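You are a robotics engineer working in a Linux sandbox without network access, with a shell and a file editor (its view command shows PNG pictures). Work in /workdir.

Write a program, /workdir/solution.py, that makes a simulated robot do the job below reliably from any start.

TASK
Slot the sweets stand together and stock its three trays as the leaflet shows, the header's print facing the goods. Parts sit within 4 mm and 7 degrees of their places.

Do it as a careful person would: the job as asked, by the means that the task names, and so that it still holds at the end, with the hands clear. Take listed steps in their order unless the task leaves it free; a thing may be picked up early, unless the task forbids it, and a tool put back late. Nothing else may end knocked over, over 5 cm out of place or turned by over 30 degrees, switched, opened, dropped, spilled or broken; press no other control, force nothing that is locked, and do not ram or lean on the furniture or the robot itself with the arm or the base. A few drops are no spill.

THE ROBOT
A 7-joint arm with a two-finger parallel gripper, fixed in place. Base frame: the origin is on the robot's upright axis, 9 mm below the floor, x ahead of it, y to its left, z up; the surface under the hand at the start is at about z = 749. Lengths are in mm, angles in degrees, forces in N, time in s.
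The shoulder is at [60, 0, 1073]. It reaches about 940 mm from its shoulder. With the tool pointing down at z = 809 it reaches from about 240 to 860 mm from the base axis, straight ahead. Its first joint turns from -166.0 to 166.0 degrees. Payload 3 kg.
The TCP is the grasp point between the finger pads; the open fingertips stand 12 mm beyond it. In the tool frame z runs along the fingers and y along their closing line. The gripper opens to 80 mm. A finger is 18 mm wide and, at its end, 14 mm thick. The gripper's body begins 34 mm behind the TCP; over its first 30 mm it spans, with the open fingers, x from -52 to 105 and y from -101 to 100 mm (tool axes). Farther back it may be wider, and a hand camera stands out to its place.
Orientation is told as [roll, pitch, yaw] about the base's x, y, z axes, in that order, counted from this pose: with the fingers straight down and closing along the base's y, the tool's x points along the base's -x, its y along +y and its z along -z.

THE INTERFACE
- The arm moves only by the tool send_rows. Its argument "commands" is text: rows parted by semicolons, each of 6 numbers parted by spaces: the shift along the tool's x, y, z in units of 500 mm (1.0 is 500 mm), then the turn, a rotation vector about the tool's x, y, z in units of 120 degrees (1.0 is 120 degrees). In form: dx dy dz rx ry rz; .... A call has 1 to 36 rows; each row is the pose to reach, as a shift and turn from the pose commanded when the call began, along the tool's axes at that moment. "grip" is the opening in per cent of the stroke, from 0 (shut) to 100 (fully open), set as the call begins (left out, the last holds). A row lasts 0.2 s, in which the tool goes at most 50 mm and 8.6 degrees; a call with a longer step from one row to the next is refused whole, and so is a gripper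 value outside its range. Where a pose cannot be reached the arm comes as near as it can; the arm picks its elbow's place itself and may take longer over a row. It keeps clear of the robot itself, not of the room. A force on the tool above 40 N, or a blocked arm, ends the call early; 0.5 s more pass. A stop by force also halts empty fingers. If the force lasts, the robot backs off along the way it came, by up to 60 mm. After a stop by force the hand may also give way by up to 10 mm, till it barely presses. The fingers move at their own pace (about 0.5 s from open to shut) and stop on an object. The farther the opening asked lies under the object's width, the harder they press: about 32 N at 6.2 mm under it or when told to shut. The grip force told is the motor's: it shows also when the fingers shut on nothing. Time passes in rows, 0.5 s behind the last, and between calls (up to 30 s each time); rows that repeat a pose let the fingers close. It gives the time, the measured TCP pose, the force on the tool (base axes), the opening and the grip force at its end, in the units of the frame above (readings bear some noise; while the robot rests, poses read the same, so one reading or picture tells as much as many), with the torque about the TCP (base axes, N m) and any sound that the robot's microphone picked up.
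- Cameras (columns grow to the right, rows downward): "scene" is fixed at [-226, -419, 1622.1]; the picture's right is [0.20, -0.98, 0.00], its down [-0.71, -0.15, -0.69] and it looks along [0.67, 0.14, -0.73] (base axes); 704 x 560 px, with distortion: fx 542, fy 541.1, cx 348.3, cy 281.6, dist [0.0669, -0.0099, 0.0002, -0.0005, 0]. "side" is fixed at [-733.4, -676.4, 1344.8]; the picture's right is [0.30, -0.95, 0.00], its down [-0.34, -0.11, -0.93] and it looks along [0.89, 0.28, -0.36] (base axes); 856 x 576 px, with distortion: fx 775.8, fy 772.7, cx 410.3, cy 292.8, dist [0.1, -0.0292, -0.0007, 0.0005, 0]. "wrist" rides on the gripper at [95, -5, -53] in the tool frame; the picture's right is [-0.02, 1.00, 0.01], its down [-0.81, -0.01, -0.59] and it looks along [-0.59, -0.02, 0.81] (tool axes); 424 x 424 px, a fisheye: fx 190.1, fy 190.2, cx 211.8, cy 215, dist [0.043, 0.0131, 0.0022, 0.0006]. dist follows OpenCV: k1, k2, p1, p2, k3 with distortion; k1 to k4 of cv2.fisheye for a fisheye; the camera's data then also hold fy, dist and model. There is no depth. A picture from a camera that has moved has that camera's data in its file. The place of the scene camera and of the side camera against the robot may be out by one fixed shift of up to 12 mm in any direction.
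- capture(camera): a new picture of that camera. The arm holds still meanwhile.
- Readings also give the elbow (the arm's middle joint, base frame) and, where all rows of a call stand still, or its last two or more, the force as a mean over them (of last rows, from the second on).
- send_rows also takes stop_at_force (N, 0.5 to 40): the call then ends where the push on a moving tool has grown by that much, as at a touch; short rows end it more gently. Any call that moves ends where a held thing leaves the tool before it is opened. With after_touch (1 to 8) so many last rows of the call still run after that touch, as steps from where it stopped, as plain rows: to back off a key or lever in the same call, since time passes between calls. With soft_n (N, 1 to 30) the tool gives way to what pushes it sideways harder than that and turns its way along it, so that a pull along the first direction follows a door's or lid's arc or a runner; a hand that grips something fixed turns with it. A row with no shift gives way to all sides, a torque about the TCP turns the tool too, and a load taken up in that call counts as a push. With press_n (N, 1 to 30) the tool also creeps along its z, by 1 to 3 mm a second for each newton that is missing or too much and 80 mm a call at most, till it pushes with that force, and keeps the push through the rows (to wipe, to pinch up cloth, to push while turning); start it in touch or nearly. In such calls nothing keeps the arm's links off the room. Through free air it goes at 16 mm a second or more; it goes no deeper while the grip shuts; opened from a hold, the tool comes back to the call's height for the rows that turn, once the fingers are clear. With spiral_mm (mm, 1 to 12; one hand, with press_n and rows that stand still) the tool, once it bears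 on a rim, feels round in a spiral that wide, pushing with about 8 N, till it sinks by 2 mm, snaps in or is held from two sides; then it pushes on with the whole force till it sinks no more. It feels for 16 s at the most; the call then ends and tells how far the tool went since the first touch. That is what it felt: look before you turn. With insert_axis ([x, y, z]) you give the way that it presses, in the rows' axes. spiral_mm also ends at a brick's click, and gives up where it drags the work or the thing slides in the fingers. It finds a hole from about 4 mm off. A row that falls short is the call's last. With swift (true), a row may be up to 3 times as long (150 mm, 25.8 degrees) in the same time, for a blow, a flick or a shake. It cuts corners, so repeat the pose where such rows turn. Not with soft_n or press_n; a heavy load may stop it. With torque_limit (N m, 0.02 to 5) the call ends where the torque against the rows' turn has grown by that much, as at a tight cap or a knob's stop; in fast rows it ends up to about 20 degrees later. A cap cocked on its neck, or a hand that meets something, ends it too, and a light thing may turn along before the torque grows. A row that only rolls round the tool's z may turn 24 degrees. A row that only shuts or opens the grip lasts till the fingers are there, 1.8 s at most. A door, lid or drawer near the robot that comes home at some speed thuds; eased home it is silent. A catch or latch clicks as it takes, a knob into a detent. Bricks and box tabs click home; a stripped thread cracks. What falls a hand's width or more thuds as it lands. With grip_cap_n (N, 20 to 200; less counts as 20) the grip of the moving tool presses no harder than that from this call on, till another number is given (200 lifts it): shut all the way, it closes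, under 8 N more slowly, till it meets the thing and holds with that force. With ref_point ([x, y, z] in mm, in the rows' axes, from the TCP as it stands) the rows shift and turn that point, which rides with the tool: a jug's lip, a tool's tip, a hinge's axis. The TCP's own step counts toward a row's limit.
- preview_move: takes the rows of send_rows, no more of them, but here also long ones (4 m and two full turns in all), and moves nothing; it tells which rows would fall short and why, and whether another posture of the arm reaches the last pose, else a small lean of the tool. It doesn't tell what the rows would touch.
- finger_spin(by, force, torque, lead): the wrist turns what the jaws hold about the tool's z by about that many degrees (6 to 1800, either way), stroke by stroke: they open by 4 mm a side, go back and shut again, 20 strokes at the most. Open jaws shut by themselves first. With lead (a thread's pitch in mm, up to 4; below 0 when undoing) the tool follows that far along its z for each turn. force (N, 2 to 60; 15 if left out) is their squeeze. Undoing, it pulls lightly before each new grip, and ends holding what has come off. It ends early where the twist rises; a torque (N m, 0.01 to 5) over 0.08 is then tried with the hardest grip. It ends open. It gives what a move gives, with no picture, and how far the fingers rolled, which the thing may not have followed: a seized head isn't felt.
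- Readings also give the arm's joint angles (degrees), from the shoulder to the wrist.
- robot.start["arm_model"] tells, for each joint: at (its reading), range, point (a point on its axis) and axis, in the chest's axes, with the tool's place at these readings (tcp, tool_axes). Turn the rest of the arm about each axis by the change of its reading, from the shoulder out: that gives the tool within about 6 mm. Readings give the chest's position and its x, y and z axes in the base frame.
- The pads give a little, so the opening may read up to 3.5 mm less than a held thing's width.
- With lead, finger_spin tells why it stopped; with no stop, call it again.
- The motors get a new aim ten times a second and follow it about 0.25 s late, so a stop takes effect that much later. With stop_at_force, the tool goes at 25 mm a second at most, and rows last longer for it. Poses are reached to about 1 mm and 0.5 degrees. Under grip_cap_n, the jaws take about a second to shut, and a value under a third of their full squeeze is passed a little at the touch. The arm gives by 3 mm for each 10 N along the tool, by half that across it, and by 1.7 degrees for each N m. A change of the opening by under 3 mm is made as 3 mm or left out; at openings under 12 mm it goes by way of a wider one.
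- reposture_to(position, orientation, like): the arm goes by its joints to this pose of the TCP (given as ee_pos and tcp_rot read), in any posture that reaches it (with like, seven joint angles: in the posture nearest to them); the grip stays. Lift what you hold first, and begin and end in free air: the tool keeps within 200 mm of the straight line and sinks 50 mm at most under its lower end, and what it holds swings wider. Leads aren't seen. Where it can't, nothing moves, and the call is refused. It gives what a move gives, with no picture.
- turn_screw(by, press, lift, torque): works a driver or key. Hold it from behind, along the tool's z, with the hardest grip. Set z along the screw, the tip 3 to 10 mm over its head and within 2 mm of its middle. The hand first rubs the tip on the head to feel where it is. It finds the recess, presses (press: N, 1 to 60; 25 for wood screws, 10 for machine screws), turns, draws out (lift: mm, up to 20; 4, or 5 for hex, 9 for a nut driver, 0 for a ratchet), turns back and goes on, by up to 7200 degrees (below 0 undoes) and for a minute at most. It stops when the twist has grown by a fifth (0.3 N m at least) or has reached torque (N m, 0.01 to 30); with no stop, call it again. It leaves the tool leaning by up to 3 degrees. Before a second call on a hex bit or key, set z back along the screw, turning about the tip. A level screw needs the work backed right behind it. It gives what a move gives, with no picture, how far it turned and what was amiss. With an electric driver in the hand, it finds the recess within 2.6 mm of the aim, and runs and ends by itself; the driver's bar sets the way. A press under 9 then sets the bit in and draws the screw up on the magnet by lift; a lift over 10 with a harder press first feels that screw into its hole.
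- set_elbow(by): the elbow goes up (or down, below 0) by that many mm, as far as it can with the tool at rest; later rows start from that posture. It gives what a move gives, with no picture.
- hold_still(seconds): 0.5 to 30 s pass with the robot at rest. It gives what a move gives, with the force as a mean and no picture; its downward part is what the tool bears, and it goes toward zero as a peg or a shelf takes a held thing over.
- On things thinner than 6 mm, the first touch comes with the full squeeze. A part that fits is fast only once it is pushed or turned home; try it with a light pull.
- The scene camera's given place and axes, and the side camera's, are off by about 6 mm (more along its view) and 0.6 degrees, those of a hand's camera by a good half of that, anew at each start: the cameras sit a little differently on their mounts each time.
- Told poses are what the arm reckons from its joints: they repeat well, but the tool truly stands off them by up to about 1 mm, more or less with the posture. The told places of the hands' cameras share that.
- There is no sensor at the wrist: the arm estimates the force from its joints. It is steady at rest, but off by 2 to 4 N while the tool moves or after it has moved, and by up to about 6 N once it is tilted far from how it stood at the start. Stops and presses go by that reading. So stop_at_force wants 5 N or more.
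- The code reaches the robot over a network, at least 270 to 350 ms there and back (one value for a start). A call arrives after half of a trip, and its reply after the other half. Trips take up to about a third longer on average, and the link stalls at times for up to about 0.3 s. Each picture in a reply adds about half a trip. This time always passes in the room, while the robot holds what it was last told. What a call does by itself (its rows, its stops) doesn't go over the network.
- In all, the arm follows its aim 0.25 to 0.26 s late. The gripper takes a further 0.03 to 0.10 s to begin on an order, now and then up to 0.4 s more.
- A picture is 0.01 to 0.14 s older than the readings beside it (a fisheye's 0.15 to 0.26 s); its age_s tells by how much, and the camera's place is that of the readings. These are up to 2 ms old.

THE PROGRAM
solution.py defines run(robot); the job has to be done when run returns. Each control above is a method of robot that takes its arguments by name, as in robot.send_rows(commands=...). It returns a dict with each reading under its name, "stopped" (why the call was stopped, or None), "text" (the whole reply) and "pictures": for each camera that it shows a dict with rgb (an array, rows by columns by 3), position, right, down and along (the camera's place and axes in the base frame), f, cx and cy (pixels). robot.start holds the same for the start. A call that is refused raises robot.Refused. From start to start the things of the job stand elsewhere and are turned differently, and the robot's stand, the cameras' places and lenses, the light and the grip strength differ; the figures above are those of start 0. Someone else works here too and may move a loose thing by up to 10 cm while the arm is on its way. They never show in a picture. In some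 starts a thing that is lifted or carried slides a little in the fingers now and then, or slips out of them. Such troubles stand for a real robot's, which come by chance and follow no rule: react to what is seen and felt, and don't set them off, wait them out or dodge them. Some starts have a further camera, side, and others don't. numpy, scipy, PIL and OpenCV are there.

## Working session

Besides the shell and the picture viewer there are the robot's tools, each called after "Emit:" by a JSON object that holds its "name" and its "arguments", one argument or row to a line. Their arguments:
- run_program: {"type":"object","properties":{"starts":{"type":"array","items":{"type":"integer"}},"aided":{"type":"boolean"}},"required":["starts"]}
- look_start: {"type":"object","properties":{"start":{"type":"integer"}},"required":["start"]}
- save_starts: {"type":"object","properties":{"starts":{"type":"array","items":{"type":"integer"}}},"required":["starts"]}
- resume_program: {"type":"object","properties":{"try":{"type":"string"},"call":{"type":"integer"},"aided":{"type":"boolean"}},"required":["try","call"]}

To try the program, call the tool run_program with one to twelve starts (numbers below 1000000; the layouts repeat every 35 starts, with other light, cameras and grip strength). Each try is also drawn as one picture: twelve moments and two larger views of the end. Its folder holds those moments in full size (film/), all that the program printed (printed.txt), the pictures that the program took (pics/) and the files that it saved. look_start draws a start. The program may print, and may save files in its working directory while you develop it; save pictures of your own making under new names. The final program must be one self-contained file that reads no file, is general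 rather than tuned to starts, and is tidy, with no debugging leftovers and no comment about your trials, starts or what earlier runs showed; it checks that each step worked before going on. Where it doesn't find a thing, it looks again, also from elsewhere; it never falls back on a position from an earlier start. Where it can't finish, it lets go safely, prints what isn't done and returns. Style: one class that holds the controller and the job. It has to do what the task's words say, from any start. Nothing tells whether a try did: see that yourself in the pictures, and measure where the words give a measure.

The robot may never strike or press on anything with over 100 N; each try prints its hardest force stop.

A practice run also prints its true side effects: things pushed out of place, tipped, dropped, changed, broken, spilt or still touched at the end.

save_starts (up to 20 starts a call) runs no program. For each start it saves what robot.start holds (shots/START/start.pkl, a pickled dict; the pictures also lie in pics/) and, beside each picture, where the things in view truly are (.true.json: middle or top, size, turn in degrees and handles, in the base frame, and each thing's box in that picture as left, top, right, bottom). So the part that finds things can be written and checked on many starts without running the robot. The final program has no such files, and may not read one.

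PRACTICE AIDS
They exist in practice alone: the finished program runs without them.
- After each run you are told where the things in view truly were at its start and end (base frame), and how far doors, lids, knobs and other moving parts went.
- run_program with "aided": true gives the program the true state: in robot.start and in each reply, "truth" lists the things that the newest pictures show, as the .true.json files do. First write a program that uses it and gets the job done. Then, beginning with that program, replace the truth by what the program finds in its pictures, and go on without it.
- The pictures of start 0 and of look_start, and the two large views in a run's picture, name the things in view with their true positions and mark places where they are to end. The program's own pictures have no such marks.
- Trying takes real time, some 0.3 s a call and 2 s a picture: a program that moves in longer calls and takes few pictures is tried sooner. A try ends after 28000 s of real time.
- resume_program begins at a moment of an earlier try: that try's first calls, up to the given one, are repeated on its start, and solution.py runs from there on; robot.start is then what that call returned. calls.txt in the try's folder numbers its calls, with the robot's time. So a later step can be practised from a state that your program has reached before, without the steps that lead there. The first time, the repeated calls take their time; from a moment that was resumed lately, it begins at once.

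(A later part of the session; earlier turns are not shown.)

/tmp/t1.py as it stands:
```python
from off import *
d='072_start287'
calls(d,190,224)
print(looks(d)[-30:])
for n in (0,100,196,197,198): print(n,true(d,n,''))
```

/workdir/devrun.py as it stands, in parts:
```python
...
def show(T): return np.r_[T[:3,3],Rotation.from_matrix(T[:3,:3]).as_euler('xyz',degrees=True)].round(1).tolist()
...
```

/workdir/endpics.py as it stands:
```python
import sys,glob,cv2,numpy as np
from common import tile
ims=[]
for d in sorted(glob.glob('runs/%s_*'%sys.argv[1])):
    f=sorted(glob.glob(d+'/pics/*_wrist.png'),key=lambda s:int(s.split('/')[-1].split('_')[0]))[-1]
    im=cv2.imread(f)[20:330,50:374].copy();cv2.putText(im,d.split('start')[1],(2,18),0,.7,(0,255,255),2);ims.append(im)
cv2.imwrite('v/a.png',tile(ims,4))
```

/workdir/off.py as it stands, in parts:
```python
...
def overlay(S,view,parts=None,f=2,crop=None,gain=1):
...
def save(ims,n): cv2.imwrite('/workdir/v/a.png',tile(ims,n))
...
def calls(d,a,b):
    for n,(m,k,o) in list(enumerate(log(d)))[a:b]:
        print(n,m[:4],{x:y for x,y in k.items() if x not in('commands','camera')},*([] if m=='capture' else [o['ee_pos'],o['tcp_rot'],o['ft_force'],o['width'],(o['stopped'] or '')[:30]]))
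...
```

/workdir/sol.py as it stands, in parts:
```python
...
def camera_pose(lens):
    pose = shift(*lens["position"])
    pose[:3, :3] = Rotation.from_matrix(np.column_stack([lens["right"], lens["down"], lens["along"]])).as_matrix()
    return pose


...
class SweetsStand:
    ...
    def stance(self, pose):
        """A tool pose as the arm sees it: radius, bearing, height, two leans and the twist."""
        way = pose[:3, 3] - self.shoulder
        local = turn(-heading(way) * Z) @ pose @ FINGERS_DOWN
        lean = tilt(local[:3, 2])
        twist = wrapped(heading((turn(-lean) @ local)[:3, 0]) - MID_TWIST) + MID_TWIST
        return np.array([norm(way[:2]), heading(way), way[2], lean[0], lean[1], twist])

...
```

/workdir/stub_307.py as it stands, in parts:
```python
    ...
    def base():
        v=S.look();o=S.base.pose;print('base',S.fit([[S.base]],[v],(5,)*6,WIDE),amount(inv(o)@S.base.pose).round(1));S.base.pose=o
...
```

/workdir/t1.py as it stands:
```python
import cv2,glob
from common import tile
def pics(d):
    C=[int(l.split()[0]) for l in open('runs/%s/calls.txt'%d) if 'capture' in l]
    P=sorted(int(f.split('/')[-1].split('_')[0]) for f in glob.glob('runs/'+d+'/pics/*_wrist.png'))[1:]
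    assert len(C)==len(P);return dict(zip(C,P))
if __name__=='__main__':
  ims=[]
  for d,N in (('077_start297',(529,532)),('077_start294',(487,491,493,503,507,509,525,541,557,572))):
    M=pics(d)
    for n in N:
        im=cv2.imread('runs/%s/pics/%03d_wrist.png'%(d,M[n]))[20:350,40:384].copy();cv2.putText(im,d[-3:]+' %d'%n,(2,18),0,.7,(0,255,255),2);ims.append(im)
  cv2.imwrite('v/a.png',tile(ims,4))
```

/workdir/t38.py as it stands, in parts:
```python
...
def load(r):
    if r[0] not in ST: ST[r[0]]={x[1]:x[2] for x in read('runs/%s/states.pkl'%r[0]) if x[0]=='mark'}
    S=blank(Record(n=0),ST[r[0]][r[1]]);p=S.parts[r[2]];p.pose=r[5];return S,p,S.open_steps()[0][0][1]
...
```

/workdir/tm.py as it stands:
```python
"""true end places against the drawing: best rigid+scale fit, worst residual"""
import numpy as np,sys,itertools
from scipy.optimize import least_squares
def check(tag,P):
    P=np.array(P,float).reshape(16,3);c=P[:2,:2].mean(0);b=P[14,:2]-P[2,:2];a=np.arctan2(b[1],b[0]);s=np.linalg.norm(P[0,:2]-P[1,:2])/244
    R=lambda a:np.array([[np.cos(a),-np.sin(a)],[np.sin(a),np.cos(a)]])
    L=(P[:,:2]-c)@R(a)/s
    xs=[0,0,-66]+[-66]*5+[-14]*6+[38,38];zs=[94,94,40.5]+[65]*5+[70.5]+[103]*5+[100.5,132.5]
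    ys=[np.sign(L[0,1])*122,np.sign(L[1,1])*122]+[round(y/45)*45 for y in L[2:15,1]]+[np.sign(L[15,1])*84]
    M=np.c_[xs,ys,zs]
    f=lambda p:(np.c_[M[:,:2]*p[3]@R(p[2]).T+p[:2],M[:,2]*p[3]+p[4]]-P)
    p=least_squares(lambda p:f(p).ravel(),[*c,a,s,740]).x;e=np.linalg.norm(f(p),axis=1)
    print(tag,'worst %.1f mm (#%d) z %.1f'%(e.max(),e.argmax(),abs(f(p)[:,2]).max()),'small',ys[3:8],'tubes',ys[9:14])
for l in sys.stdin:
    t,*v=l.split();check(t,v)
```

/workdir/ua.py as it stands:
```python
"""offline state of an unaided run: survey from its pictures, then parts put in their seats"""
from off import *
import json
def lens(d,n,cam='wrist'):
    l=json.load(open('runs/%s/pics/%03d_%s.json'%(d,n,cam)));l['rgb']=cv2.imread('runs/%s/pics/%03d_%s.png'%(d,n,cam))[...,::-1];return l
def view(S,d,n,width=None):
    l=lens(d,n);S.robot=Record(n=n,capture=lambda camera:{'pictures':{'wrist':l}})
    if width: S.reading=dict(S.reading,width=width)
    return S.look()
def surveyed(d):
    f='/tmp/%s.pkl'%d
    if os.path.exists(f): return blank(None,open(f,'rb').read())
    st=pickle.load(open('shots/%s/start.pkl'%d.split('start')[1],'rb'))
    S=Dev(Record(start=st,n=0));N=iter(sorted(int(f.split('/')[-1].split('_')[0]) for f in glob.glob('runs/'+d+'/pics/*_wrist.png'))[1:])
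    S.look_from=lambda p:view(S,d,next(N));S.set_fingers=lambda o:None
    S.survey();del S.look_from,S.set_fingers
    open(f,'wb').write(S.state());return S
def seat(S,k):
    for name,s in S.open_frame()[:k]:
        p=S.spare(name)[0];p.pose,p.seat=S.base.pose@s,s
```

Emit:
{"name": "run_program", "arguments": {
  "starts": [314,315,316,317,318,319,320,321,322,323]
}}

```text
start 314: the program ran to its end; ended at 1310 s after 543 calls; force stops 0; side effects: none; picture: runs/083_start314/film.png
truly, at the start (base frame, mm): side board middle [244.0, 766.0, 824.0], turned 60.0 degrees; side board middle [260.0, 794.0, 824.0], turned 60.0 degrees; white stand tray middle [41.0, 493.0, 745.0], turned 131.0 degrees; mint gum pack middle [466.0, 160.0, 763.0], turned 109.0 degrees; mint gum pack middle [502.0, 296.0, 763.0], turned -41.0 degrees; lemon drop pack middle [477.0, 367.0, 763.0], turned -30.0 degrees; cherry drop pack middle [664.0, 360.0, 763.0], turned 144.0 degrees; cherry drop pack middle [473.0, 608.0, 763.0], turned -37.0 degrees; black stand tray middle [107.0, 731.0, 745.0], turned 140.0 degrees; hazelnut tube middle [310.0, 225.0, 771.0], turned -104.0 degrees; peanut tube middle [615.0, 391.0, 771.0], turned 96.0 degrees; raisin tube middle [549.0, 205.0, 771.0], turned 121.0 degrees; peanut tube middle [693.0, 267.0, 771.0], turned 37.0 degrees; hazelnut tube middle [516.0, 486.0, 771.0], turned 146.0 degrees; brown stand tray middle [72.0, 626.0, 745.0], turned 135.0 degrees; rose delight pack middle [558.0, 352.0, 770.0], turned -134.0 degrees
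truly, at the end (base frame, mm): side board middle [382.0, 371.0, 823.0], turned -49.0 degrees; side board middle [235.0, 541.0, 823.0], turned -49.0 degrees; white stand tray middle [262.0, 416.0, 773.0], turned 131.0 degrees; mint gum pack middle [234.0, 448.0, 796.0], turned 131.0 degrees; mint gum pack middle [208.0, 478.0, 796.0], turned -49.0 degrees; lemon drop pack middle [262.0, 416.0, 796.0], turned 131.0 degrees; cherry drop pack middle [317.0, 354.0, 796.0], turned -49.0 degrees; cherry drop pack middle [289.0, 385.0, 796.0], turned -49.0 degrees; black stand tray middle [298.0, 447.0, 801.0], turned 131.0 degrees; hazelnut tube middle [353.0, 384.0, 831.0], turned -64.0 degrees; peanut tube middle [326.0, 416.0, 831.0], turned 26.0 degrees; raisin tube middle [299.0, 448.0, 831.0], turned 102.0 degrees; peanut tube middle [271.0, 478.0, 831.0], turned 87.0 degrees; hazelnut tube middle [244.0, 510.0, 831.0], turned 148.0 degrees; brown stand tray middle [336.0, 479.0, 829.0], turned 131.0 degrees; rose delight pack middle [284.0, 537.0, 858.0], turned 132.0 degrees
The stand is built and stocked.

start 315: the program ran to its end; ended at 2139 s after 837 calls; force stops 0; side effects: none; picture: runs/083_start315/film.png
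truly, at the start (base frame, mm): side board middle [891.0, -168.0, 840.0], turned -77.0 degrees; side board middle [899.0, -201.0, 840.0], turned -77.0 degrees; white stand tray middle [807.0, -40.0, 759.0], turned -126.0 degrees; mint gum pack middle [413.0, -689.0, 778.0], turned -106.0 degrees; mint gum pack middle [173.0, -663.0, 778.0], turned 176.0 degrees; lemon drop pack middle [292.0, -704.0, 778.0], turned -169.0 degrees; cherry drop pack middle [793.0, -302.0, 778.0], turned 114.0 degrees; cherry drop pack middle [529.0, -549.0, 778.0], turned -72.0 degrees; black stand tray middle [689.0, 62.0, 759.0], turned -127.0 degrees; hazelnut tube middle [404.0, -411.0, 785.0], turned -151.0 degrees; peanut tube middle [206.0, -480.0, 785.0], turned -18.0 degrees; raisin tube middle [519.0, -124.0, 785.0], turned 129.0 degrees; peanut tube middle [343.0, -484.0, 785.0], turned 139.0 degrees; hazelnut tube middle [455.0, -488.0, 785.0], turned 47.0 degrees; brown stand tray middle [743.0, 12.0, 759.0], turned -131.0 degrees; rose delight pack middle [360.0, -607.0, 785.0], turned -113.0 degrees
truly, at the end (base frame, mm): side board middle [501.0, -333.0, 839.0], turned -136.0 degrees; side board middle [669.0, -171.0, 839.0], turned -136.0 degrees; white stand tray middle [542.0, -207.0, 788.0], turned -136.0 degrees; mint gum pack middle [572.0, -178.0, 811.0], turned 44.0 degrees; mint gum pack middle [603.0, -147.0, 811.0], turned -136.0 degrees; lemon drop pack middle [542.0, -206.0, 811.0], turned -136.0 degrees; cherry drop pack middle [480.0, -267.0, 811.0], turned 44.0 degrees; cherry drop pack middle [511.0, -236.0, 811.0], turned 44.0 degrees; black stand tray middle [576.0, -242.0, 816.0], turned -136.0 degrees; hazelnut tube middle [638.0, -183.0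, 847.0], turned -127.0 degrees; peanut tube middle [546.0, -271.0, 847.0], turned -33.0 degrees; raisin tube middle [575.0, -243.0, 847.0], turned 62.0 degrees; peanut tube middle [607.0, -212.0, 847.0], turned 173.0 degrees; hazelnut tube middle [514.0, -302.0, 847.0], turned -174.0 degrees; brown stand tray middle [610.0, -279.0, 845.0], turned 44.0 degrees; rose delight pack middle [552.0, -334.0, 875.0], turned -135.0 degrees
Setback: the cherry pack slipped out
Setback: the mint pack slipped out
Setback: the hazelnut tube slipped out
The stand is built and stocked.

start 316: the program ran to its end; ended at 1324 s after 546 calls; force stops 0; side effects: none; picture: runs/083_start316/film.png
truly, at the start (base frame, mm): side board middle [712.0, 428.0, 833.0], turned 34.0 degrees; side board middle [739.0, 447.0, 833.0], turned 34.0 degrees; white stand tray middle [400.0, 507.0, 753.0], turned -71.0 degrees; mint gum pack middle [763.0, 104.0, 772.0], turned -37.0 degrees; mint gum pack middle [560.0, -359.0, 772.0], turned 134.0 degrees; lemon drop pack middle [752.0, -6.0, 772.0], turned -13.0 degrees; cherry drop pack middle [575.0, -28.0, 772.0], turned -1.0 degrees; cherry drop pack middle [726.0, -388.0, 772.0], turned 67.0 degrees; black stand tray middle [325.0, 454.0, 753.0], turned -77.0 degrees; hazelnut tube middle [511.0, -171.0, 779.0], turned 53.0 degrees; peanut tube middle [748.0, -292.0, 779.0], turned 61.0 degrees; raisin tube middle [494.0, -77.0, 779.0], turned -138.0 degrees; peanut tube middle [569.0, -81.0, 779.0], turned -7.0 degrees; hazelnut tube middle [658.0, -234.0, 779.0], turned -48.0 degrees; brown stand tray middle [521.0, 505.0, 753.0], turned -92.0 degrees; rose delight pack middle [660.0, -65.0, 779.0],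 turned -136.0 degrees
truly, at the end (base frame, mm): side board middle [601.0, 58.0, 832.0], turned -93.0 degrees; side board middle [613.0, 289.0, 832.0], turned -93.0 degrees; white stand tray middle [545.0, 177.0, 782.0], turned -93.0 degrees; mint gum pack middle [549.0, 263.0, 805.0], turned -93.0 degrees; mint gum pack middle [546.0, 220.0, 805.0], turned -93.0 degrees; lemon drop pack middle [544.0, 177.0, 805.0], turned 87.0 degrees; cherry drop pack middle [540.0, 93.0, 805.0], turned 87.0 degrees; cherry drop pack middle [543.0, 135.0, 805.0], turned -93.0 degrees; black stand tray middle [594.0, 174.0, 810.0], turned -93.0 degrees; hazelnut tube middle [589.0, 88.0, 841.0], turned 111.0 degrees; peanut tube middle [596.0, 217.0, 841.0], turned 48.0 degrees; raisin tube middle [593.0, 174.0, 841.0], turned 89.0 degrees; peanut tube middle [592.0, 132.0, 841.0], turned -40.0 degrees; hazelnut tube middle [598.0, 259.0, 841.0], turned -12.0 degrees; brown stand tray middle [643.0, 172.0, 839.0], turned -93.0 degrees; rose delight pack middle [638.0, 91.0, 869.0], turned 87.0 degrees
The stand is built and stocked.

start 317: the program ran to its end; ended at 1435 s after 588 calls; force stops 0; side effects: none; picture: runs/083_start317/film.png
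truly, at the start (base frame, mm): side board middle [615.0, 308.0, 825.0], turned -14.0 degrees; side board middle [647.0, 300.0, 825.0], turned -14.0 degrees; white stand tray middle [451.0, 300.0, 746.0], turned -111.0 degrees; mint gum pack middle [458.0, -384.0, 764.0], turned 22.0 degrees; mint gum pack middle [538.0, -435.0, 764.0], turned -41.0 degrees; lemon drop pack middle [356.0, 120.0, 764.0], turned 132.0 degrees; cherry drop pack middle [476.0, -285.0, 764.0], turned -66.0 degrees; cherry drop pack middle [261.0, -304.0, 764.0], turned -15.0 degrees; black stand tray middle [373.0, 376.0, 746.0], turned -108.0 degrees; hazelnut tube middle [205.0, -454.0, 772.0], turned 29.0 degrees; peanut tube middle [341.0, -216.0, 772.0], turned 153.0 degrees; raisin tube middle [296.0, -77.0, 772.0], turned 155.0 degrees; peanut tube middle [277.0, -210.0, 772.0], turned 41.0 degrees; hazelnut tube middle [532.0, -282.0, 772.0], turned 158.0 degrees; brown stand tray middle [542.0, 263.0, 746.0], turned -97.0 degrees; rose delight pack middle [404.0, -537.0, 771.0], turned -137.0 degrees
truly, at the end (base frame, mm): side board middle [428.0, -139.0, 824.0], turned 69.0 degrees; side board middle [511.0, 74.0, 824.0], turned 69.0 degrees; white stand tray middle [527.0, -55.0, 774.0], turned -111.0 degrees; mint gum pack middle [498.0, -134.0, 797.0], turned 69.0 degrees; mint gum pack middle [511.0, -94.0, 797.0], turned 69.0 degrees; lemon drop pack middle [527.0, -55.0, 797.0], turned -111.0 degrees; cherry drop pack middle [542.0, -17.0, 797.0], turned -111.0 degrees; cherry drop pack middle [557.0, 23.0, 797.0], turned 69.0 degrees; black stand tray middle [482.0, -38.0, 802.0], turned -111.0 degrees; hazelnut tube middle [512.0, 40.0, 833.0], turned 128.0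 degrees; peanut tube middle [497.0, 2.0, 833.0], turned 132.0 degrees; raisin tube middle [482.0, -37.0, 833.0], turned -66.0 degrees; peanut tube middle [467.0, -77.0, 833.0], turned 109.0 degrees; hazelnut tube middle [451.0, -117.0, 833.0], turned -42.0 degrees; brown stand tray middle [436.0, -20.0, 830.0], turned -111.0 degrees; rose delight pack middle [407.0, -93.0, 860.0], turned -111.0 degrees
Setback: the header does not sit right
The stand is built and stocked.

start 318: the program ran to its end; ended at 1437 s after 589 calls; force stops 0; side effects: none; picture: runs/083_start318/film.png
truly, at the start (base frame, mm): side board middle [673.0, -102.0, 827.0], turned -36.0 degrees; side board middle [701.0, -122.0, 827.0], turned -36.0 degrees; white stand tray middle [547.0, 31.0, 744.0], turned -117.0 degrees; mint gum pack middle [79.0, -543.0, 763.0], turned 128.0 degrees; mint gum pack middle [21.0, -620.0, 763.0], turned 11.0 degrees; lemon drop pack middle [253.0, -392.0, 763.0], turned 46.0 degrees; cherry drop pack middle [94.0, -446.0, 763.0], turned -38.0 degrees; cherry drop pack middle [97.0, -390.0, 763.0], turned -30.0 degrees; black stand tray middle [411.0, -25.0, 744.0], turned 49.0 degrees; hazelnut tube middle [203.0, -505.0, 771.0], turned 74.0 degrees; peanut tube middle [213.0, -317.0, 771.0], turned 169.0 degrees; raisin tube middle [217.0, -255.0, 771.0], turned -133.0 degrees; peanut tube middle [233.0, -606.0, 771.0], turned -154.0 degrees; hazelnut tube middle [151.0, -283.0, 771.0], turned -60.0 degrees; brown stand tray middle [636.0, -16.0, 744.0], turned -126.0 degrees; rose delight pack middle [141.0, -657.0, 770.0], turned -28.0 degrees
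truly, at the end (base frame, mm): side board middle [353.0, -386.0, 826.0], turned 51.0 degrees; side board middle [505.0, -198.0, 826.0], turned 51.0 degrees; white stand tray middle [480.0, -333.0, 773.0], turned -129.0 degrees; mint gum pack middle [452.0, -368.0, 798.0], turned 51.0 degrees; mint gum pack middle [425.0, -402.0, 798.0], turned 51.0 degrees; lemon drop pack middle [480.0, -332.0, 798.0], turned -129.0 degrees; cherry drop pack middle [507.0, -298.0, 798.0], turned 51.0 degrees; cherry drop pack middle [536.0, -264.0, 798.0], turned 51.0 degrees; black stand tray middle [440.0, -301.0, 803.0], turned 51.0 degrees; hazelnut tube middle [384.0, -371.0, 835.0], turned -94.0 degrees; peanut tube middle [468.0, -267.0, 835.0], turned -50.0 degrees; raisin tube middle [440.0, -301.0, 835.0], turned 55.0 degrees; peanut tube middle [412.0, -336.0, 835.0], turned -73.0 degrees; hazelnut tube middle [496.0, -232.0, 835.0], turned 21.0 degrees; brown stand tray middle [400.0, -269.0, 833.0], turned -129.0 degrees; rose delight pack middle [347.0, -333.0, 864.0], turned 51.0 degrees
Setback: the raisin tube slipped out
Setback: things have moved round the pistachio pack
The stand is built and stocked.

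start 319: the program ran to its end; ended at 1552 s after 670 calls; force stops 0; side effects: none; picture: runs/083_start319/film.png
truly, at the start (base frame, mm): side board middle [171.0, 747.0, 841.0], turned 39.0 degrees; side board middle [198.0, 769.0, 841.0], turned 39.0 degrees; white stand tray middle [68.0, 642.0, 757.0], turned -42.0 degrees; mint gum pack middle [640.0, 468.0, 776.0], turned -127.0 degrees; mint gum pack middle [369.0, 145.0, 776.0], turned -47.0 degrees; lemon drop pack middle [739.0, 251.0, 776.0], turned 76.0 degrees; cherry drop pack middle [613.0, -26.0, 776.0], turned -87.0 degrees; cherry drop pack middle [568.0, 182.0, 776.0], turned -40.0 degrees; black stand tray middle [47.0, 557.0, 757.0], turned -46.0 degrees; hazelnut tube middle [190.0, 421.0, 784.0], turned -11.0 degrees; peanut tube middle [428.0, 147.0, 784.0], turned 109.0 degrees; raisin tube middle [625.0, 262.0, 784.0], turned -79.0 degrees; peanut tube middle [645.0, 109.0, 784.0], turned -127.0 degrees; hazelnut tube middle [778.0, 152.0, 784.0], turned 139.0 degrees; brown stand tray middle [115.0, 708.0, 757.0], turned -46.0 degrees; rose delight pack middle [485.0, 300.0, 783.0], turned 148.0 degrees
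truly, at the end (base frame, mm): side board middle [413.0, 371.0, 840.0], turned -82.0 degrees; side board middle [381.0, 613.0, 840.0], turned -83.0 degrees; white stand tray middle [332.0, 484.0, 786.0], turned -82.0 degrees; mint gum pack middle [319.0, 573.0, 811.0], turned -83.0 degrees; mint gum pack middle [325.0, 529.0, 811.0], turned 98.0 degrees; lemon drop pack middle [331.0, 484.0, 811.0], turned 97.0 degrees; cherry drop pack middle [343.0, 395.0, 811.0], turned 98.0 degrees; cherry drop pack middle [338.0, 439.0, 811.0], turned 98.0 degrees; black stand tray middle [383.0, 491.0, 816.0], turned -82.0 degrees; hazelnut tube middle [395.0, 403.0, 849.0], turned -53.0 degrees; peanut tube middle [377.0, 535.0, 849.0], turned 137.0 degrees; raisin tube middle [383.0, 491.0, 849.0], turned -42.0 degrees; peanut tube middle [390.0, 447.0, 849.0], turned 81.0 degrees; hazelnut tube middle [372.0, 580.0, 849.0], turned 157.0 degrees; brown stand tray middle [435.0, 497.0, 846.0], turned -83.0 degrees; rose delight pack middle [446.0, 414.0, 878.0], turned 97.0 degrees
Setback: things have moved round the black tray
Setback: the lemon pack slipped out
Setback: the cherry pack slipped out
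Setback: the cherry pack slipped out
Setback: the peanut tube slipped out
The stand is built and stocked.

start 320: the program ran to its end; ended at 1312 s after 565 calls; force stops 0; side effects: none; picture: runs/083_start320/film.png
truly, at the start (base frame, mm): side board middle [651.0, 311.0, 828.0], turned -18.0 degrees; side board middle [683.0, 301.0, 828.0], turned -18.0 degrees; white stand tray middle [601.0, 341.0, 747.0], turned 72.0 degrees; mint gum pack middle [339.0, 142.0, 765.0], turned -129.0 degrees; mint gum pack middle [325.0, -333.0, 765.0], turned 64.0 degrees; lemon drop pack middle [385.0, -353.0, 765.0], turned -102.0 degrees; cherry drop pack middle [316.0, 59.0, 765.0], turned 17.0 degrees; cherry drop pack middle [246.0, -307.0, 765.0], turned 39.0 degrees; black stand tray middle [393.0, 344.0, 747.0], turned 70.0 degrees; hazelnut tube middle [301.0, -268.0, 773.0], turned 106.0 degrees; peanut tube middle [598.0, -250.0, 773.0], turned -41.0 degrees; raisin tube middle [529.0, -275.0, 773.0], turned -55.0 degrees; peanut tube middle [565.0, -309.0, 773.0], turned -115.0 degrees; hazelnut tube middle [299.0, 4.0, 773.0], turned 113.0 degrees; brown stand tray middle [484.0, 350.0, 747.0], turned 71.0 degrees; rose delight pack middle [243.0, -431.0, 773.0], turned -56.0 degrees
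truly, at the end (base frame, mm): side board middle [526.0, -81.0, 827.0], turned -90.0 degrees; side board middle [525.0, 154.0, 827.0], turned -90.0 degrees; white stand tray middle [461.0, 36.0, 776.0], turned 90.0 degrees; mint gum pack middle [461.0, 80.0, 799.0], turned -91.0 degrees; mint gum pack middle [462.0, 123.0, 799.0], turned 90.0 degrees; lemon drop pack middle [461.0, 37.0, 799.0], turned 90.0 degrees; cherry drop pack middle [462.0, -50.0, 799.0], turned 91.0 degrees; cherry drop pack middle [462.0, -7.0, 799.0], turned 90.0 degrees; black stand tray middle [511.0, 37.0, 804.0], turned 90.0 degrees; hazelnut tube middle [511.0, 124.0, 836.0], turned 166.0 degrees; peanut tube middle [512.0, -6.0, 836.0], turned 20.0 degrees; raisin tube middle [511.0, 38.0, 836.0], turned -64.0 degrees; peanut tube middle [510.0, 81.0, 836.0], turned -125.0 degrees; hazelnut tube middle [511.0, -51.0, 836.0], turned -7.0 degrees; brown stand tray middle [562.0, 37.0, 833.0], turned 90.0 degrees; rose delight pack middle [562.0, 119.0, 864.0], turned -89.0 degrees
Setback: things have moved round the brown tray
Setback: the pistachio pack slipped out
The stand is built and stocked.

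start 321: the program ran to its end; ended at 1563 s after 664 calls; force stops 2, the hardest at 46 N; side effects: none; picture: runs/083_start321/film.png
truly, at the start (base frame, mm): side board middle [704.0, 232.0, 833.0], turned -10.0 degrees; side board middle [737.0, 226.0, 833.0], turned -10.0 degrees; white stand tray middle [598.0, 371.0, 752.0], turned -96.0 degrees; mint gum pack middle [376.0, 190.0, 771.0], turned 158.0 degrees; mint gum pack middle [364.0, -212.0, 771.0], turned -87.0 degrees; lemon drop pack middle [669.0, -156.0, 771.0], turned -117.0 degrees; cherry drop pack middle [425.0, -257.0, 771.0], turned -75.0 degrees; cherry drop pack middle [537.0, -171.0, 771.0], turned 101.0 degrees; black stand tray middle [370.0, 435.0, 752.0], turned -87.0 degrees; hazelnut tube middle [675.0, -410.0, 779.0], turned 15.0 degrees; peanut tube middle [716.0, -54.0, 779.0], turned 165.0 degrees; raisin tube middle [454.0, -185.0, 779.0], turned 133.0 degrees; peanut tube middle [400.0, -406.0, 779.0], turned 154.0 degrees; hazelnut tube middle [371.0, -500.0, 779.0], turned 168.0 degrees; brown stand tray middle [479.0, 391.0, 752.0], turned 101.0 degrees; rose delight pack middle [395.0, 3.0, 778.0], turned 114.0 degrees
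truly, at the end (base frame, mm): side board middle [540.0, -74.0, 832.0], turned -84.0 degrees; side board middle [516.0, 158.0, 832.0], turned -84.0 degrees; white stand tray middle [465.0, 35.0, 781.0], turned 96.0 degrees; mint gum pack middle [461.0, 78.0, 804.0], turned -84.0 degrees; mint gum pack middle [456.0, 119.0, 804.0], turned -84.0 degrees; lemon drop pack middle [465.0, 36.0, 804.0], turned -84.0 degrees; cherry drop pack middle [469.0, -8.0, 804.0], turned -84.0 degrees; cherry drop pack middle [474.0, -50.0, 804.0], turned 96.0 degrees; black stand tray middle [515.0, 41.0, 810.0], turned 96.0 degrees; hazelnut tube middle [523.0, -45.0, 840.0], turned 118.0 degrees; peanut tube middle [519.0, -2.0, 840.0], turned 128.0 degrees; raisin tube middle [514.0, 40.0, 840.0], turned 29.0 degrees; peanut tube middle [510.0, 83.0, 840.0], turned 170.0 degrees; hazelnut tube middle [505.0, 125.0, 840.0], turned -116.0 degrees; brown stand tray middle [564.0, 46.0, 838.0], turned -84.0 degrees; rose delight pack middle [571.0, -35.0, 869.0], turned 96.0 degrees
Setback: the peanut tube slipped out
Setback: the hazelnut tube slipped out
Setback: the hazelnut tube slipped out
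Setback: the arm did not get where it should
Setback: the arm did not get where it should
The stand is built and stocked.

start 322: the program ran to its end; ended at 1321 s after 550 calls; force stops 0; side effects: none; picture: runs/083_start322/film.png
truly, at the start (base frame, mm): side board middle [527.0, 503.0, 837.0], turned -2.0 degrees; side board middle [560.0, 503.0, 837.0], turned -2.0 degrees; white stand tray middle [431.0, 545.0, 758.0], turned -77.0 degrees; mint gum pack middle [351.0, 242.0, 776.0], turned 130.0 degrees; mint gum pack middle [657.0, 160.0, 776.0], turned 111.0 degrees; lemon drop pack middle [447.0, -51.0, 776.0], turned 173.0 degrees; cherry drop pack middle [731.0, -90.0, 776.0], turned -8.0 degrees; cherry drop pack middle [528.0, -61.0, 776.0], turned -33.0 degrees; black stand tray middle [281.0, 469.0, 758.0], turned -67.0 degrees; hazelnut tube middle [531.0, -223.0, 783.0], turned -112.0 degrees; peanut tube middle [369.0, -99.0, 783.0], turned 80.0 degrees; raisin tube middle [535.0, -125.0, 783.0], turned 100.0 degrees; peanut tube middle [655.0, 30.0, 783.0], turned -6.0 degrees; hazelnut tube middle [477.0, -315.0, 783.0], turned 71.0 degrees; brown stand tray middle [355.0, 474.0, 758.0], turned -65.0 degrees; rose delight pack middle [670.0, -46.0, 783.0], turned -59.0 degrees
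truly, at the end (base frame, mm): side board middle [506.0, 87.0, 836.0], turned -86.0 degrees; side board middle [489.0, 317.0, 836.0], turned -86.0 degrees; white stand tray middle [436.0, 198.0, 786.0], turned -86.0 degrees; mint gum pack middle [433.0, 241.0, 809.0], turned -86.0 degrees; mint gum pack middle [430.0, 283.0, 809.0], turned 94.0 degrees; lemon drop pack middle [436.0, 199.0, 809.0], turned -86.0 degrees; cherry drop pack middle [439.0, 155.0, 809.0], turned 94.0 degrees; cherry drop pack middle [442.0, 114.0, 809.0], turned 94.0 degrees; black stand tray middle [485.0, 202.0, 814.0], turned -86.0 degrees; hazelnut tube middle [491.0, 116.0, 845.0], turned -38.0 degrees; peanut tube middle [482.0, 244.0, 845.0], turned 124.0 degrees; raisin tube middle [484.0, 201.0, 845.0], turned 154.0 degrees; peanut tube middle [488.0, 159.0, 845.0], turned -152.0 degrees; hazelnut tube middle [479.0, 286.0, 845.0], turned 145.0 degrees; brown stand tray middle [533.0, 205.0, 842.0], turned -86.0 degrees; rose delight pack middle [539.0, 125.0, 873.0], turned -87.0 degrees
Setback: the mint pack slipped out
Setback: something is in the place of the side board
Setback: the cherry pack slipped out
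The stand is built and stocked.

start 323: the program ran to its end; ended at 1889 s after 776 calls; force stops 0; side effects: none; picture: runs/083_start323/film.png
truly, at the start (base frame, mm): side board middle [725.0, 313.0, 833.0], turned -31.0 degrees; side board middle [755.0, 295.0, 833.0], turned -31.0 degrees; white stand tray middle [421.0, 431.0, 748.0], turned -69.0 degrees; mint gum pack middle [682.0, -230.0, 768.0], turned -135.0 degrees; mint gum pack middle [592.0, -454.0, 768.0], turned 45.0 degrees; lemon drop pack middle [732.0, -64.0, 768.0], turned 133.0 degrees; cherry drop pack middle [489.0, -200.0, 768.0], turned -98.0 degrees; cherry drop pack middle [763.0, -10.0, 768.0], turned 140.0 degrees; black stand tray middle [322.0, 370.0, 748.0], turned -81.0 degrees; hazelnut tube middle [568.0, -139.0, 776.0], turned 168.0 degrees; peanut tube middle [561.0, -196.0, 776.0], turned 52.0 degrees; raisin tube middle [433.0, -301.0, 776.0], turned 80.0 degrees; peanut tube middle [527.0, -317.0, 776.0], turned -15.0 degrees; hazelnut tube middle [406.0, 138.0, 776.0], turned 178.0 degrees; brown stand tray middle [517.0, 408.0, 748.0], turned -62.0 degrees; rose delight pack middle [673.0, -144.0, 775.0], turned 176.0 degrees
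truly, at the end (base frame, mm): side board middle [543.0, 198.0, 832.0], turned 98.0 degrees; side board middle [575.0, -44.0, 832.0], turned 98.0 degrees; white stand tray middle [625.0, 86.0, 778.0], turned -82.0 degrees; mint gum pack middle [630.0, 42.0, 803.0], turned 96.0 degrees; mint gum pack middle [638.0, -4.0, 803.0], turned 97.0 degrees; lemon drop pack middle [626.0, 86.0, 803.0], turned -82.0 degrees; cherry drop pack middle [614.0, 175.0, 803.0], turned 98.0 degrees; cherry drop pack middle [618.0, 130.0, 803.0], turned 97.0 degrees; black stand tray middle [573.0, 79.0, 808.0], turned -82.0 degrees; hazelnut tube middle [585.0, -9.0, 841.0], turned -124.0 degrees; peanut tube middle [580.0, 35.0, 841.0], turned 29.0 degrees; raisin tube middle [574.0, 79.0, 841.0], turned 178.0 degrees; peanut tube middle [568.0, 124.0, 841.0], turned 112.0 degrees; hazelnut tube middle [562.0, 169.0, 841.0], turned 136.0 degrees; brown stand tray middle [521.0, 72.0, 838.0], turned -82.0 degrees; rose delight pack middle [534.0, -11.0, 870.0], turned 97.0 degrees
Setback: the lemon pack slipped out
Setback: the header does not sit right
Setback: the lemon pack slipped out
Setback: things have moved round the lemon pack
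Setback: things have moved round the lemon pack
Setback: the rose pack slipped out
Setback: the pistachio pack slipped out
The stand is built and stocked.
```

```bash
cd /workdir && python3 endpics.py 083 && python3 tm.py <<'E'
314 382 371 823 235 541 823 262 416 773 234 448 796 208 478 796 262 416 796 317 354 796 289 385 796 298 447 801 353 384 831 326 416 831 299 448 831 271 478 831 244 510 831 336 479 829 284 537 858
315 501 -333 839 669 -171 839 542 -207 788 572 -178 811 603 -147 811 542 -206 811 480 -267 811 511 -236 811 576 -242 816 638 -183 847 546 -271 847 575 -243 847 607 -212 847 514 -302 847 610 -279 845 552 -334 875
316 601 58 832 613 289 832 545 177 782 549 263 805 546 220 805 544 177 805 540 93 805 543 135 805 594 174 810 589 88 841 596 217 841 593 174 841 592 132 841 598 259 841 643 172 839 638 91 869
317 428 -139 824 511 74 824 527 -55 774 498 -134 797 511 -94 797 527 -55 797 542 -17 797 557 23 797 482 -38 802 512 40 833 497 2 833 482 -37 833 467 -77 833 451 -117 833 436 -20 830 407 -93 860
318 353 -386 826 505 -198 826 480 -333 773 452 -368 798 425 -402 798 480 -332 798 507 -298 798 536 -264 798 440 -301 803 384 -371 835 468 -267 835 440 -301 835 412 -336 835 496 -232 835 400 -269 833 347 -333 864
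319 413 371 840 381 613 840 332 484 786 319 573 811 325 529 811 331 484 811 343 395 811 338 439 811 383 491 816 395 403 849 377 535 849 383 491 849 390 447 849 372 580 849 435 497 846 446 414 878
320 526 -81 827 525 154 827 461 36 776 461 80 799 462 123 799 461 37 799 462 -50 799 462 -7 799 511 37 804 511 124 836 512 -6 836 511 38 836 510 81 836 511 -51 836 562 37 833 562 119 864
321 540 -74 832 516 158 832 465 35 781 461 78 804 456 119 804 465 36 804 469 -8 804 474 -50 804 515 41 810 523 -45 840 519 -2 840 514 40 840 510 83 840 505 125 840 564 46 838 571 -35 869
322 506 87 836 489 317 836 436 198 786 433 241 809 430 283 809 436 199 809 439 155 809 442 114 809 485 202 814 491 116 845 482 244 845 484 201 845 488 159 845 479 286 845 533 205 842 539 125 873
323 543 198 832 575 -44 832 625 86 778 630 42 803 638 -4 803 626 86 803 614 175 803 618 130 803 573 79 808 585 -9 841 580 35 841 574 79 841 568 124 841 562 169 841 521 72 838 534 -11 870
E
grep -v -E "s (send_rows|capture)$" runs/083_start321/calls.txt | tr '\n' ';' | cut -c1-900
```

```text
314 worst 1.3 mm (#14) z 0.4 small [45, 90, 0, -90, -45] tubes [-90, -45, 0, 45, 90]
315 worst 1.6 mm (#10) z 0.4 small [45, 90, 0, -90, -45] tubes [90, -45, 0, 45, -90]
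316 worst 1.2 mm (#6) z 0.5 small [90, 45, 0, -90, -45] tubes [-90, 45, 0, -45, 90]
317 worst 1.5 mm (#3) z 0.4 small [90, 45, 0, -45, -90] tubes [-90, -45, 0, 45, 90]
318 worst 1.2 mm (#5) z 0.4 small [45, 90, 0, -45, -90] tubes [90, -45, 0, 45, -90]
319 worst 1.4 mm (#9) z 0.4 small [90, 45, 0, -90, -45] tubes [-90, 45, 0, -45, 90]
320 worst 1.5 mm (#12) z 0.6 small [45, 90, 0, -90, -45] tubes [90, -45, 0, 45, -90]
321 worst 1.4 mm (#4) z 0.7 small [45, 90, 0, -45, -90] tubes [-90, -45, 0, 45, 90]
322 worst 1.0 mm (#1) z 0.5 small [45, 90, 0, -45, -90] tubes [-90, 45, 0, -45, 90]
323 worst 1.3 mm (#4) z 0.4 small [45, 90, 0, -90, -45] tubes [90, 45, 0, -45, -90]
148 372.9 s set_elbow;266 639.0 s reposture_to;407 938.0 s set_elbow;
```

View /workdir/v/a.png

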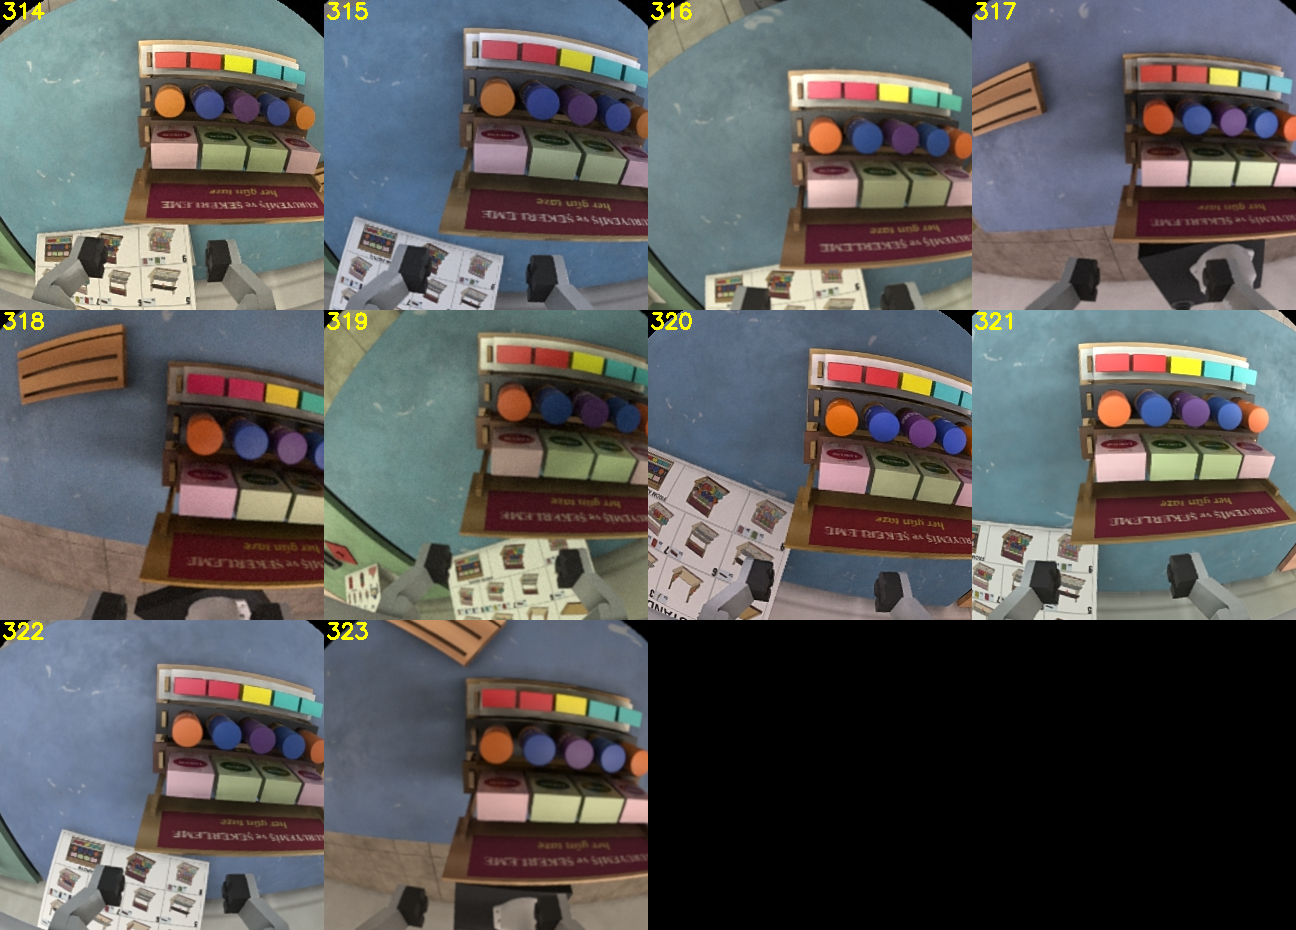

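Emit:
{"name": "save_starts", "arguments": {
  "starts": [321]
}}

```text
shots/321: start.pkl, pics/000_scene.true.json, pics/000_wrist.true.json, pics/000_side.true.json
```

```bash
cd /workdir && cat > t11.py <<'E'
from ua import *
from t1 import pics
d='083_start321';M=pics(d);S=surveyed(d)
T={int(l.split()[0]):float(l.split()[1]) for l in open('runs/%s/calls.txt'%d) if l[0].isdigit()}
out=[]
for n in sorted(M):
    if 455<n<600:
        l=json.load(open('runs/%s/pics/%03d_wrist.json'%(d,M[n])));P=camera_pose(l)@inv(S.mount)
        out.append('%d:%d,%d,%d'%(n,*P[:2,3],P[2,3]-S.table))
print(' '.join(out));print(show(S.leaflet.pose)[:3],show(S.base.pose))
E
python3 t11.py | grep -v '^   '
```

```text
== surveyed @51 t=0 cpu=48
456:513,41,154 459:513,40,138 464:512,41,163 468:506,-304,103 474:518,-1,155 477:519,-1,139 482:519,-1,170 486:669,-314,104 488:669,-315,65 493:372,-280,41 500:372,-279,109 502:371,-277,68 508:374,-288,56 516:372,-280,102 524:420,-235,273 527:419,-227,272 530:424,-224,273 534:405,-258,103 540:522,-43,153 543:522,-45,138 548:522,-44,167 552:562,-435,117 558:555,126,199 561:554,125,182 566:554,124,219 570:595,-309,120 576:561,73,255 579:561,71,191 584:561,72,229 588:470,-396,121 594:565,20,255 597:565,20,184
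[809.7, -265.1, 748.9] [542.6, 44.6, 742.2, 0.0, 0.0, 6.0]
```

```bash
cd /workdir && cat > t12.py <<'E'
from ua import *
from t1 import pics
d='083_start321';M=pics(d);S=surveyed(d);ims=[]
T={int(l.split()[0]):float(l.split()[1]) for l in open('runs/%s/calls.txt'%d) if l[0].isdigit()}
print([(n,round(T[n]-T[n-1],1)) for n in range(486,528)])
for n in (488,493,500,502,508,516,524,534):
    v=view(S,d,M[n]);print(n,S.stance(v.tool).round());im=overlay(S,v,parts=[],f=1);ims.append(im[20:340,52:372])
save(ims,4)
out=[]
for n in sorted(M):
    if 40<n<135 or 395<n<456:
        l=json.load(open('runs/%s/pics/%03d_wrist.json'%(d,M[n])));P=camera_pose(l)@inv(S.mount)
        out.append('%d:%d,%d,%d'%(n,*P[:2,3],P[2,3]-S.table))
print(' '.join(out))
E
python3 t12.py
```

```text
[(486, 0.3), (487, 1.7), (488, 0.3), (489, 3.1), (490, 2.4), (491, 6.0), (492, 2.2), (493, 0.3), (494, 4.3), (495, 2.0), (496, 2.2), (497, 7.7), (498, 5.9), (499, 1.2), (500, 0.2), (501, 1.9), (502, 0.3), (503, 3.2), (504, 2.6), (505, 6.8), (506, 1.4), (507, 2.2), (508, 0.3), (509, 4.0), (510, 2.0), (511, 2.2), (512, 4.8), (513, 6.9), (514, 1.7), (515, 1.3), (516, 0.3), (517, 3.2), (518, 2.6), (519, 2.0), (520, 2.0), (521, 2.0), (522, 4.2), (523, 1.2), (524, 0.3), (525, 4.6), (526, 1.3), (527, 0.3)]
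488 [ 686.  -27. -265.  -14.   15.   46.]
493 [ 420.  -42. -289.    0.   -0.  -48.]
500 [ 420.  -42. -221.  -39.   33.   37.]
502 [ 417.  -42. -262.  -39.   33.   37.]
508 [ 427.  -43. -274.   18.   35.  153.]
516 [ 420.  -42. -228.    0.    0.    2.]
524 [431. -33. -58.   0.   0.  91.]
534 [ 431.  -37. -228.   -0.   -0.   -3.]
41:807,-390,212 45:742,9,101 50:597,-309,76 57:716,-54,102 64:667,-144,273 67:662,-137,273 70:667,-132,273 74:694,-96,102 79:508,-301,76 86:715,303,213 92:619,-63,201 95:628,-62,185 107:561,141,292 110:580,-43,291 114:748,298,214 120:589,166,200 123:597,165,185 126:597,167,184 129:598,165,182 398:685,-310,273 401:699,-331,156 404:655,-345,173 409:685,-288,172 413:369,-498,102 419:506,126,154 422:505,126,138 427:504,125,163 431:400,-405,111 437:508,84,161 440:510,84,146 445:509,83,174 450:454,-185,104
```

View /workdir/v/a.png

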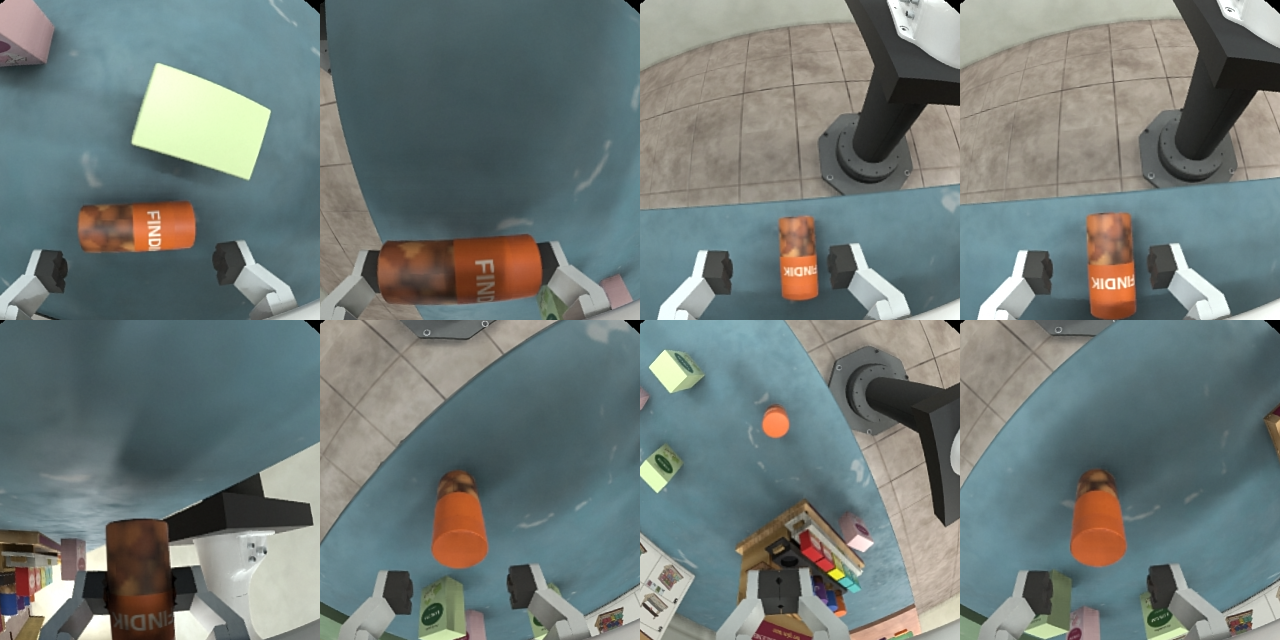

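```bash
cd /workdir && cat > t12.py <<'E'
from ua import *
from t1 import pics
d='083_start321';M=pics(d);S=surveyed(d);ims=[]
T={int(l.split()[0]):float(l.split()[1]) for l in open('runs/%s/calls.txt'%d) if l[0].isdigit()}
print(' '.join('%d:%.1f'%(n,T[n]-T[n-1]) for n in range(602,665)))
for n in sorted(M):
  if n>600:
    v=view(S,d,M[n]);print(n,v.tool[:3,3].round(),S.stance(v.tool).round());im=overlay(S,v,parts=[],f=1);cv2.putText(im,str(n),(60,45),0,.7,(0,255,255),2);ims.append(im[20:340,52:372])
save(ims[1:13],4)
E
python3 t12.py; ls runs/083_start321/film
```

```text
602:0.3 603:3.6 604:2.9 605:1.4 606:0.3 607:3.3 608:2.6 609:4.0 610:2.2 611:2.2 612:3.6 613:1.6 614:0.3 615:4.6 616:1.6 617:0.3 618:3.8 619:1.7 620:0.2 621:5.5 622:2.1 623:2.0 624:3.7 625:1.5 626:0.3 627:4.7 628:1.6 629:0.3 630:3.8 631:1.6 632:0.3 633:5.4 634:2.2 635:0.3 636:3.7 637:2.0 638:2.2 639:2.5 640:1.6 641:1.3 642:0.2 643:3.3 644:2.6 645:2.2 646:4.2 647:1.4 648:0.3 649:2.3 650:4.0 651:0.3 652:3.3 653:1.4 654:2.0 655:2.2 656:2.7 657:1.1 658:0.4 659:2.8 660:1.2 661:0.3 662:8.5 663:2.4 664:1.2
602 [565.  19. 965.] [ 505.    2. -108.    1.   -8.    4.]
606 [395.   4. 844.] [ 335.    1. -229.    0.    0.   24.]
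614 [ 373. -310. 1016.] [440. -45. -57.   0.   0.  91.]
617 [ 373. -302. 1015.] [435. -44. -58.  -0.  -0.  -0.]
620 [ 380. -300. 1016.] [439. -43. -57.  -0.   0. -71.]
626 [ 373. -310. 1015.] [440. -45. -58.   0.   0.  91.]
629 [ 373. -302. 1015.] [435. -44. -57.  -0.  -0.   0.]
632 [ 380. -300. 1016.] [439. -43. -57.  -0.   0. -71.]
635 [ 378. -307.  825.] [ 441.  -44. -248.    0.   -0.   44.]
642 [ 377. -306.  862.] [ 441.  -44. -210.    5.   -6.   44.]
648 [571. -33. 998.] [512.  -4. -75.   2.  -8.  10.]
651 [570. -33. 927.] [ 511.   -4. -146.    1.   -8.    9.]
658 [ 546.  138. 1033.] [505.  16. -40.  -0.  -0. -10.]
661 [ 565.  -46. 1033.] [507.  -5. -39.   0.  -0.  11.]
00_0s.png
01_59s.png
02_135s.png
03_197s.png
04_279s.png
05_391s.png
06_545s.png
07_748s.png
08_1026s.png
09_1205s.png
10_1408s.png
11_1563s.png
```

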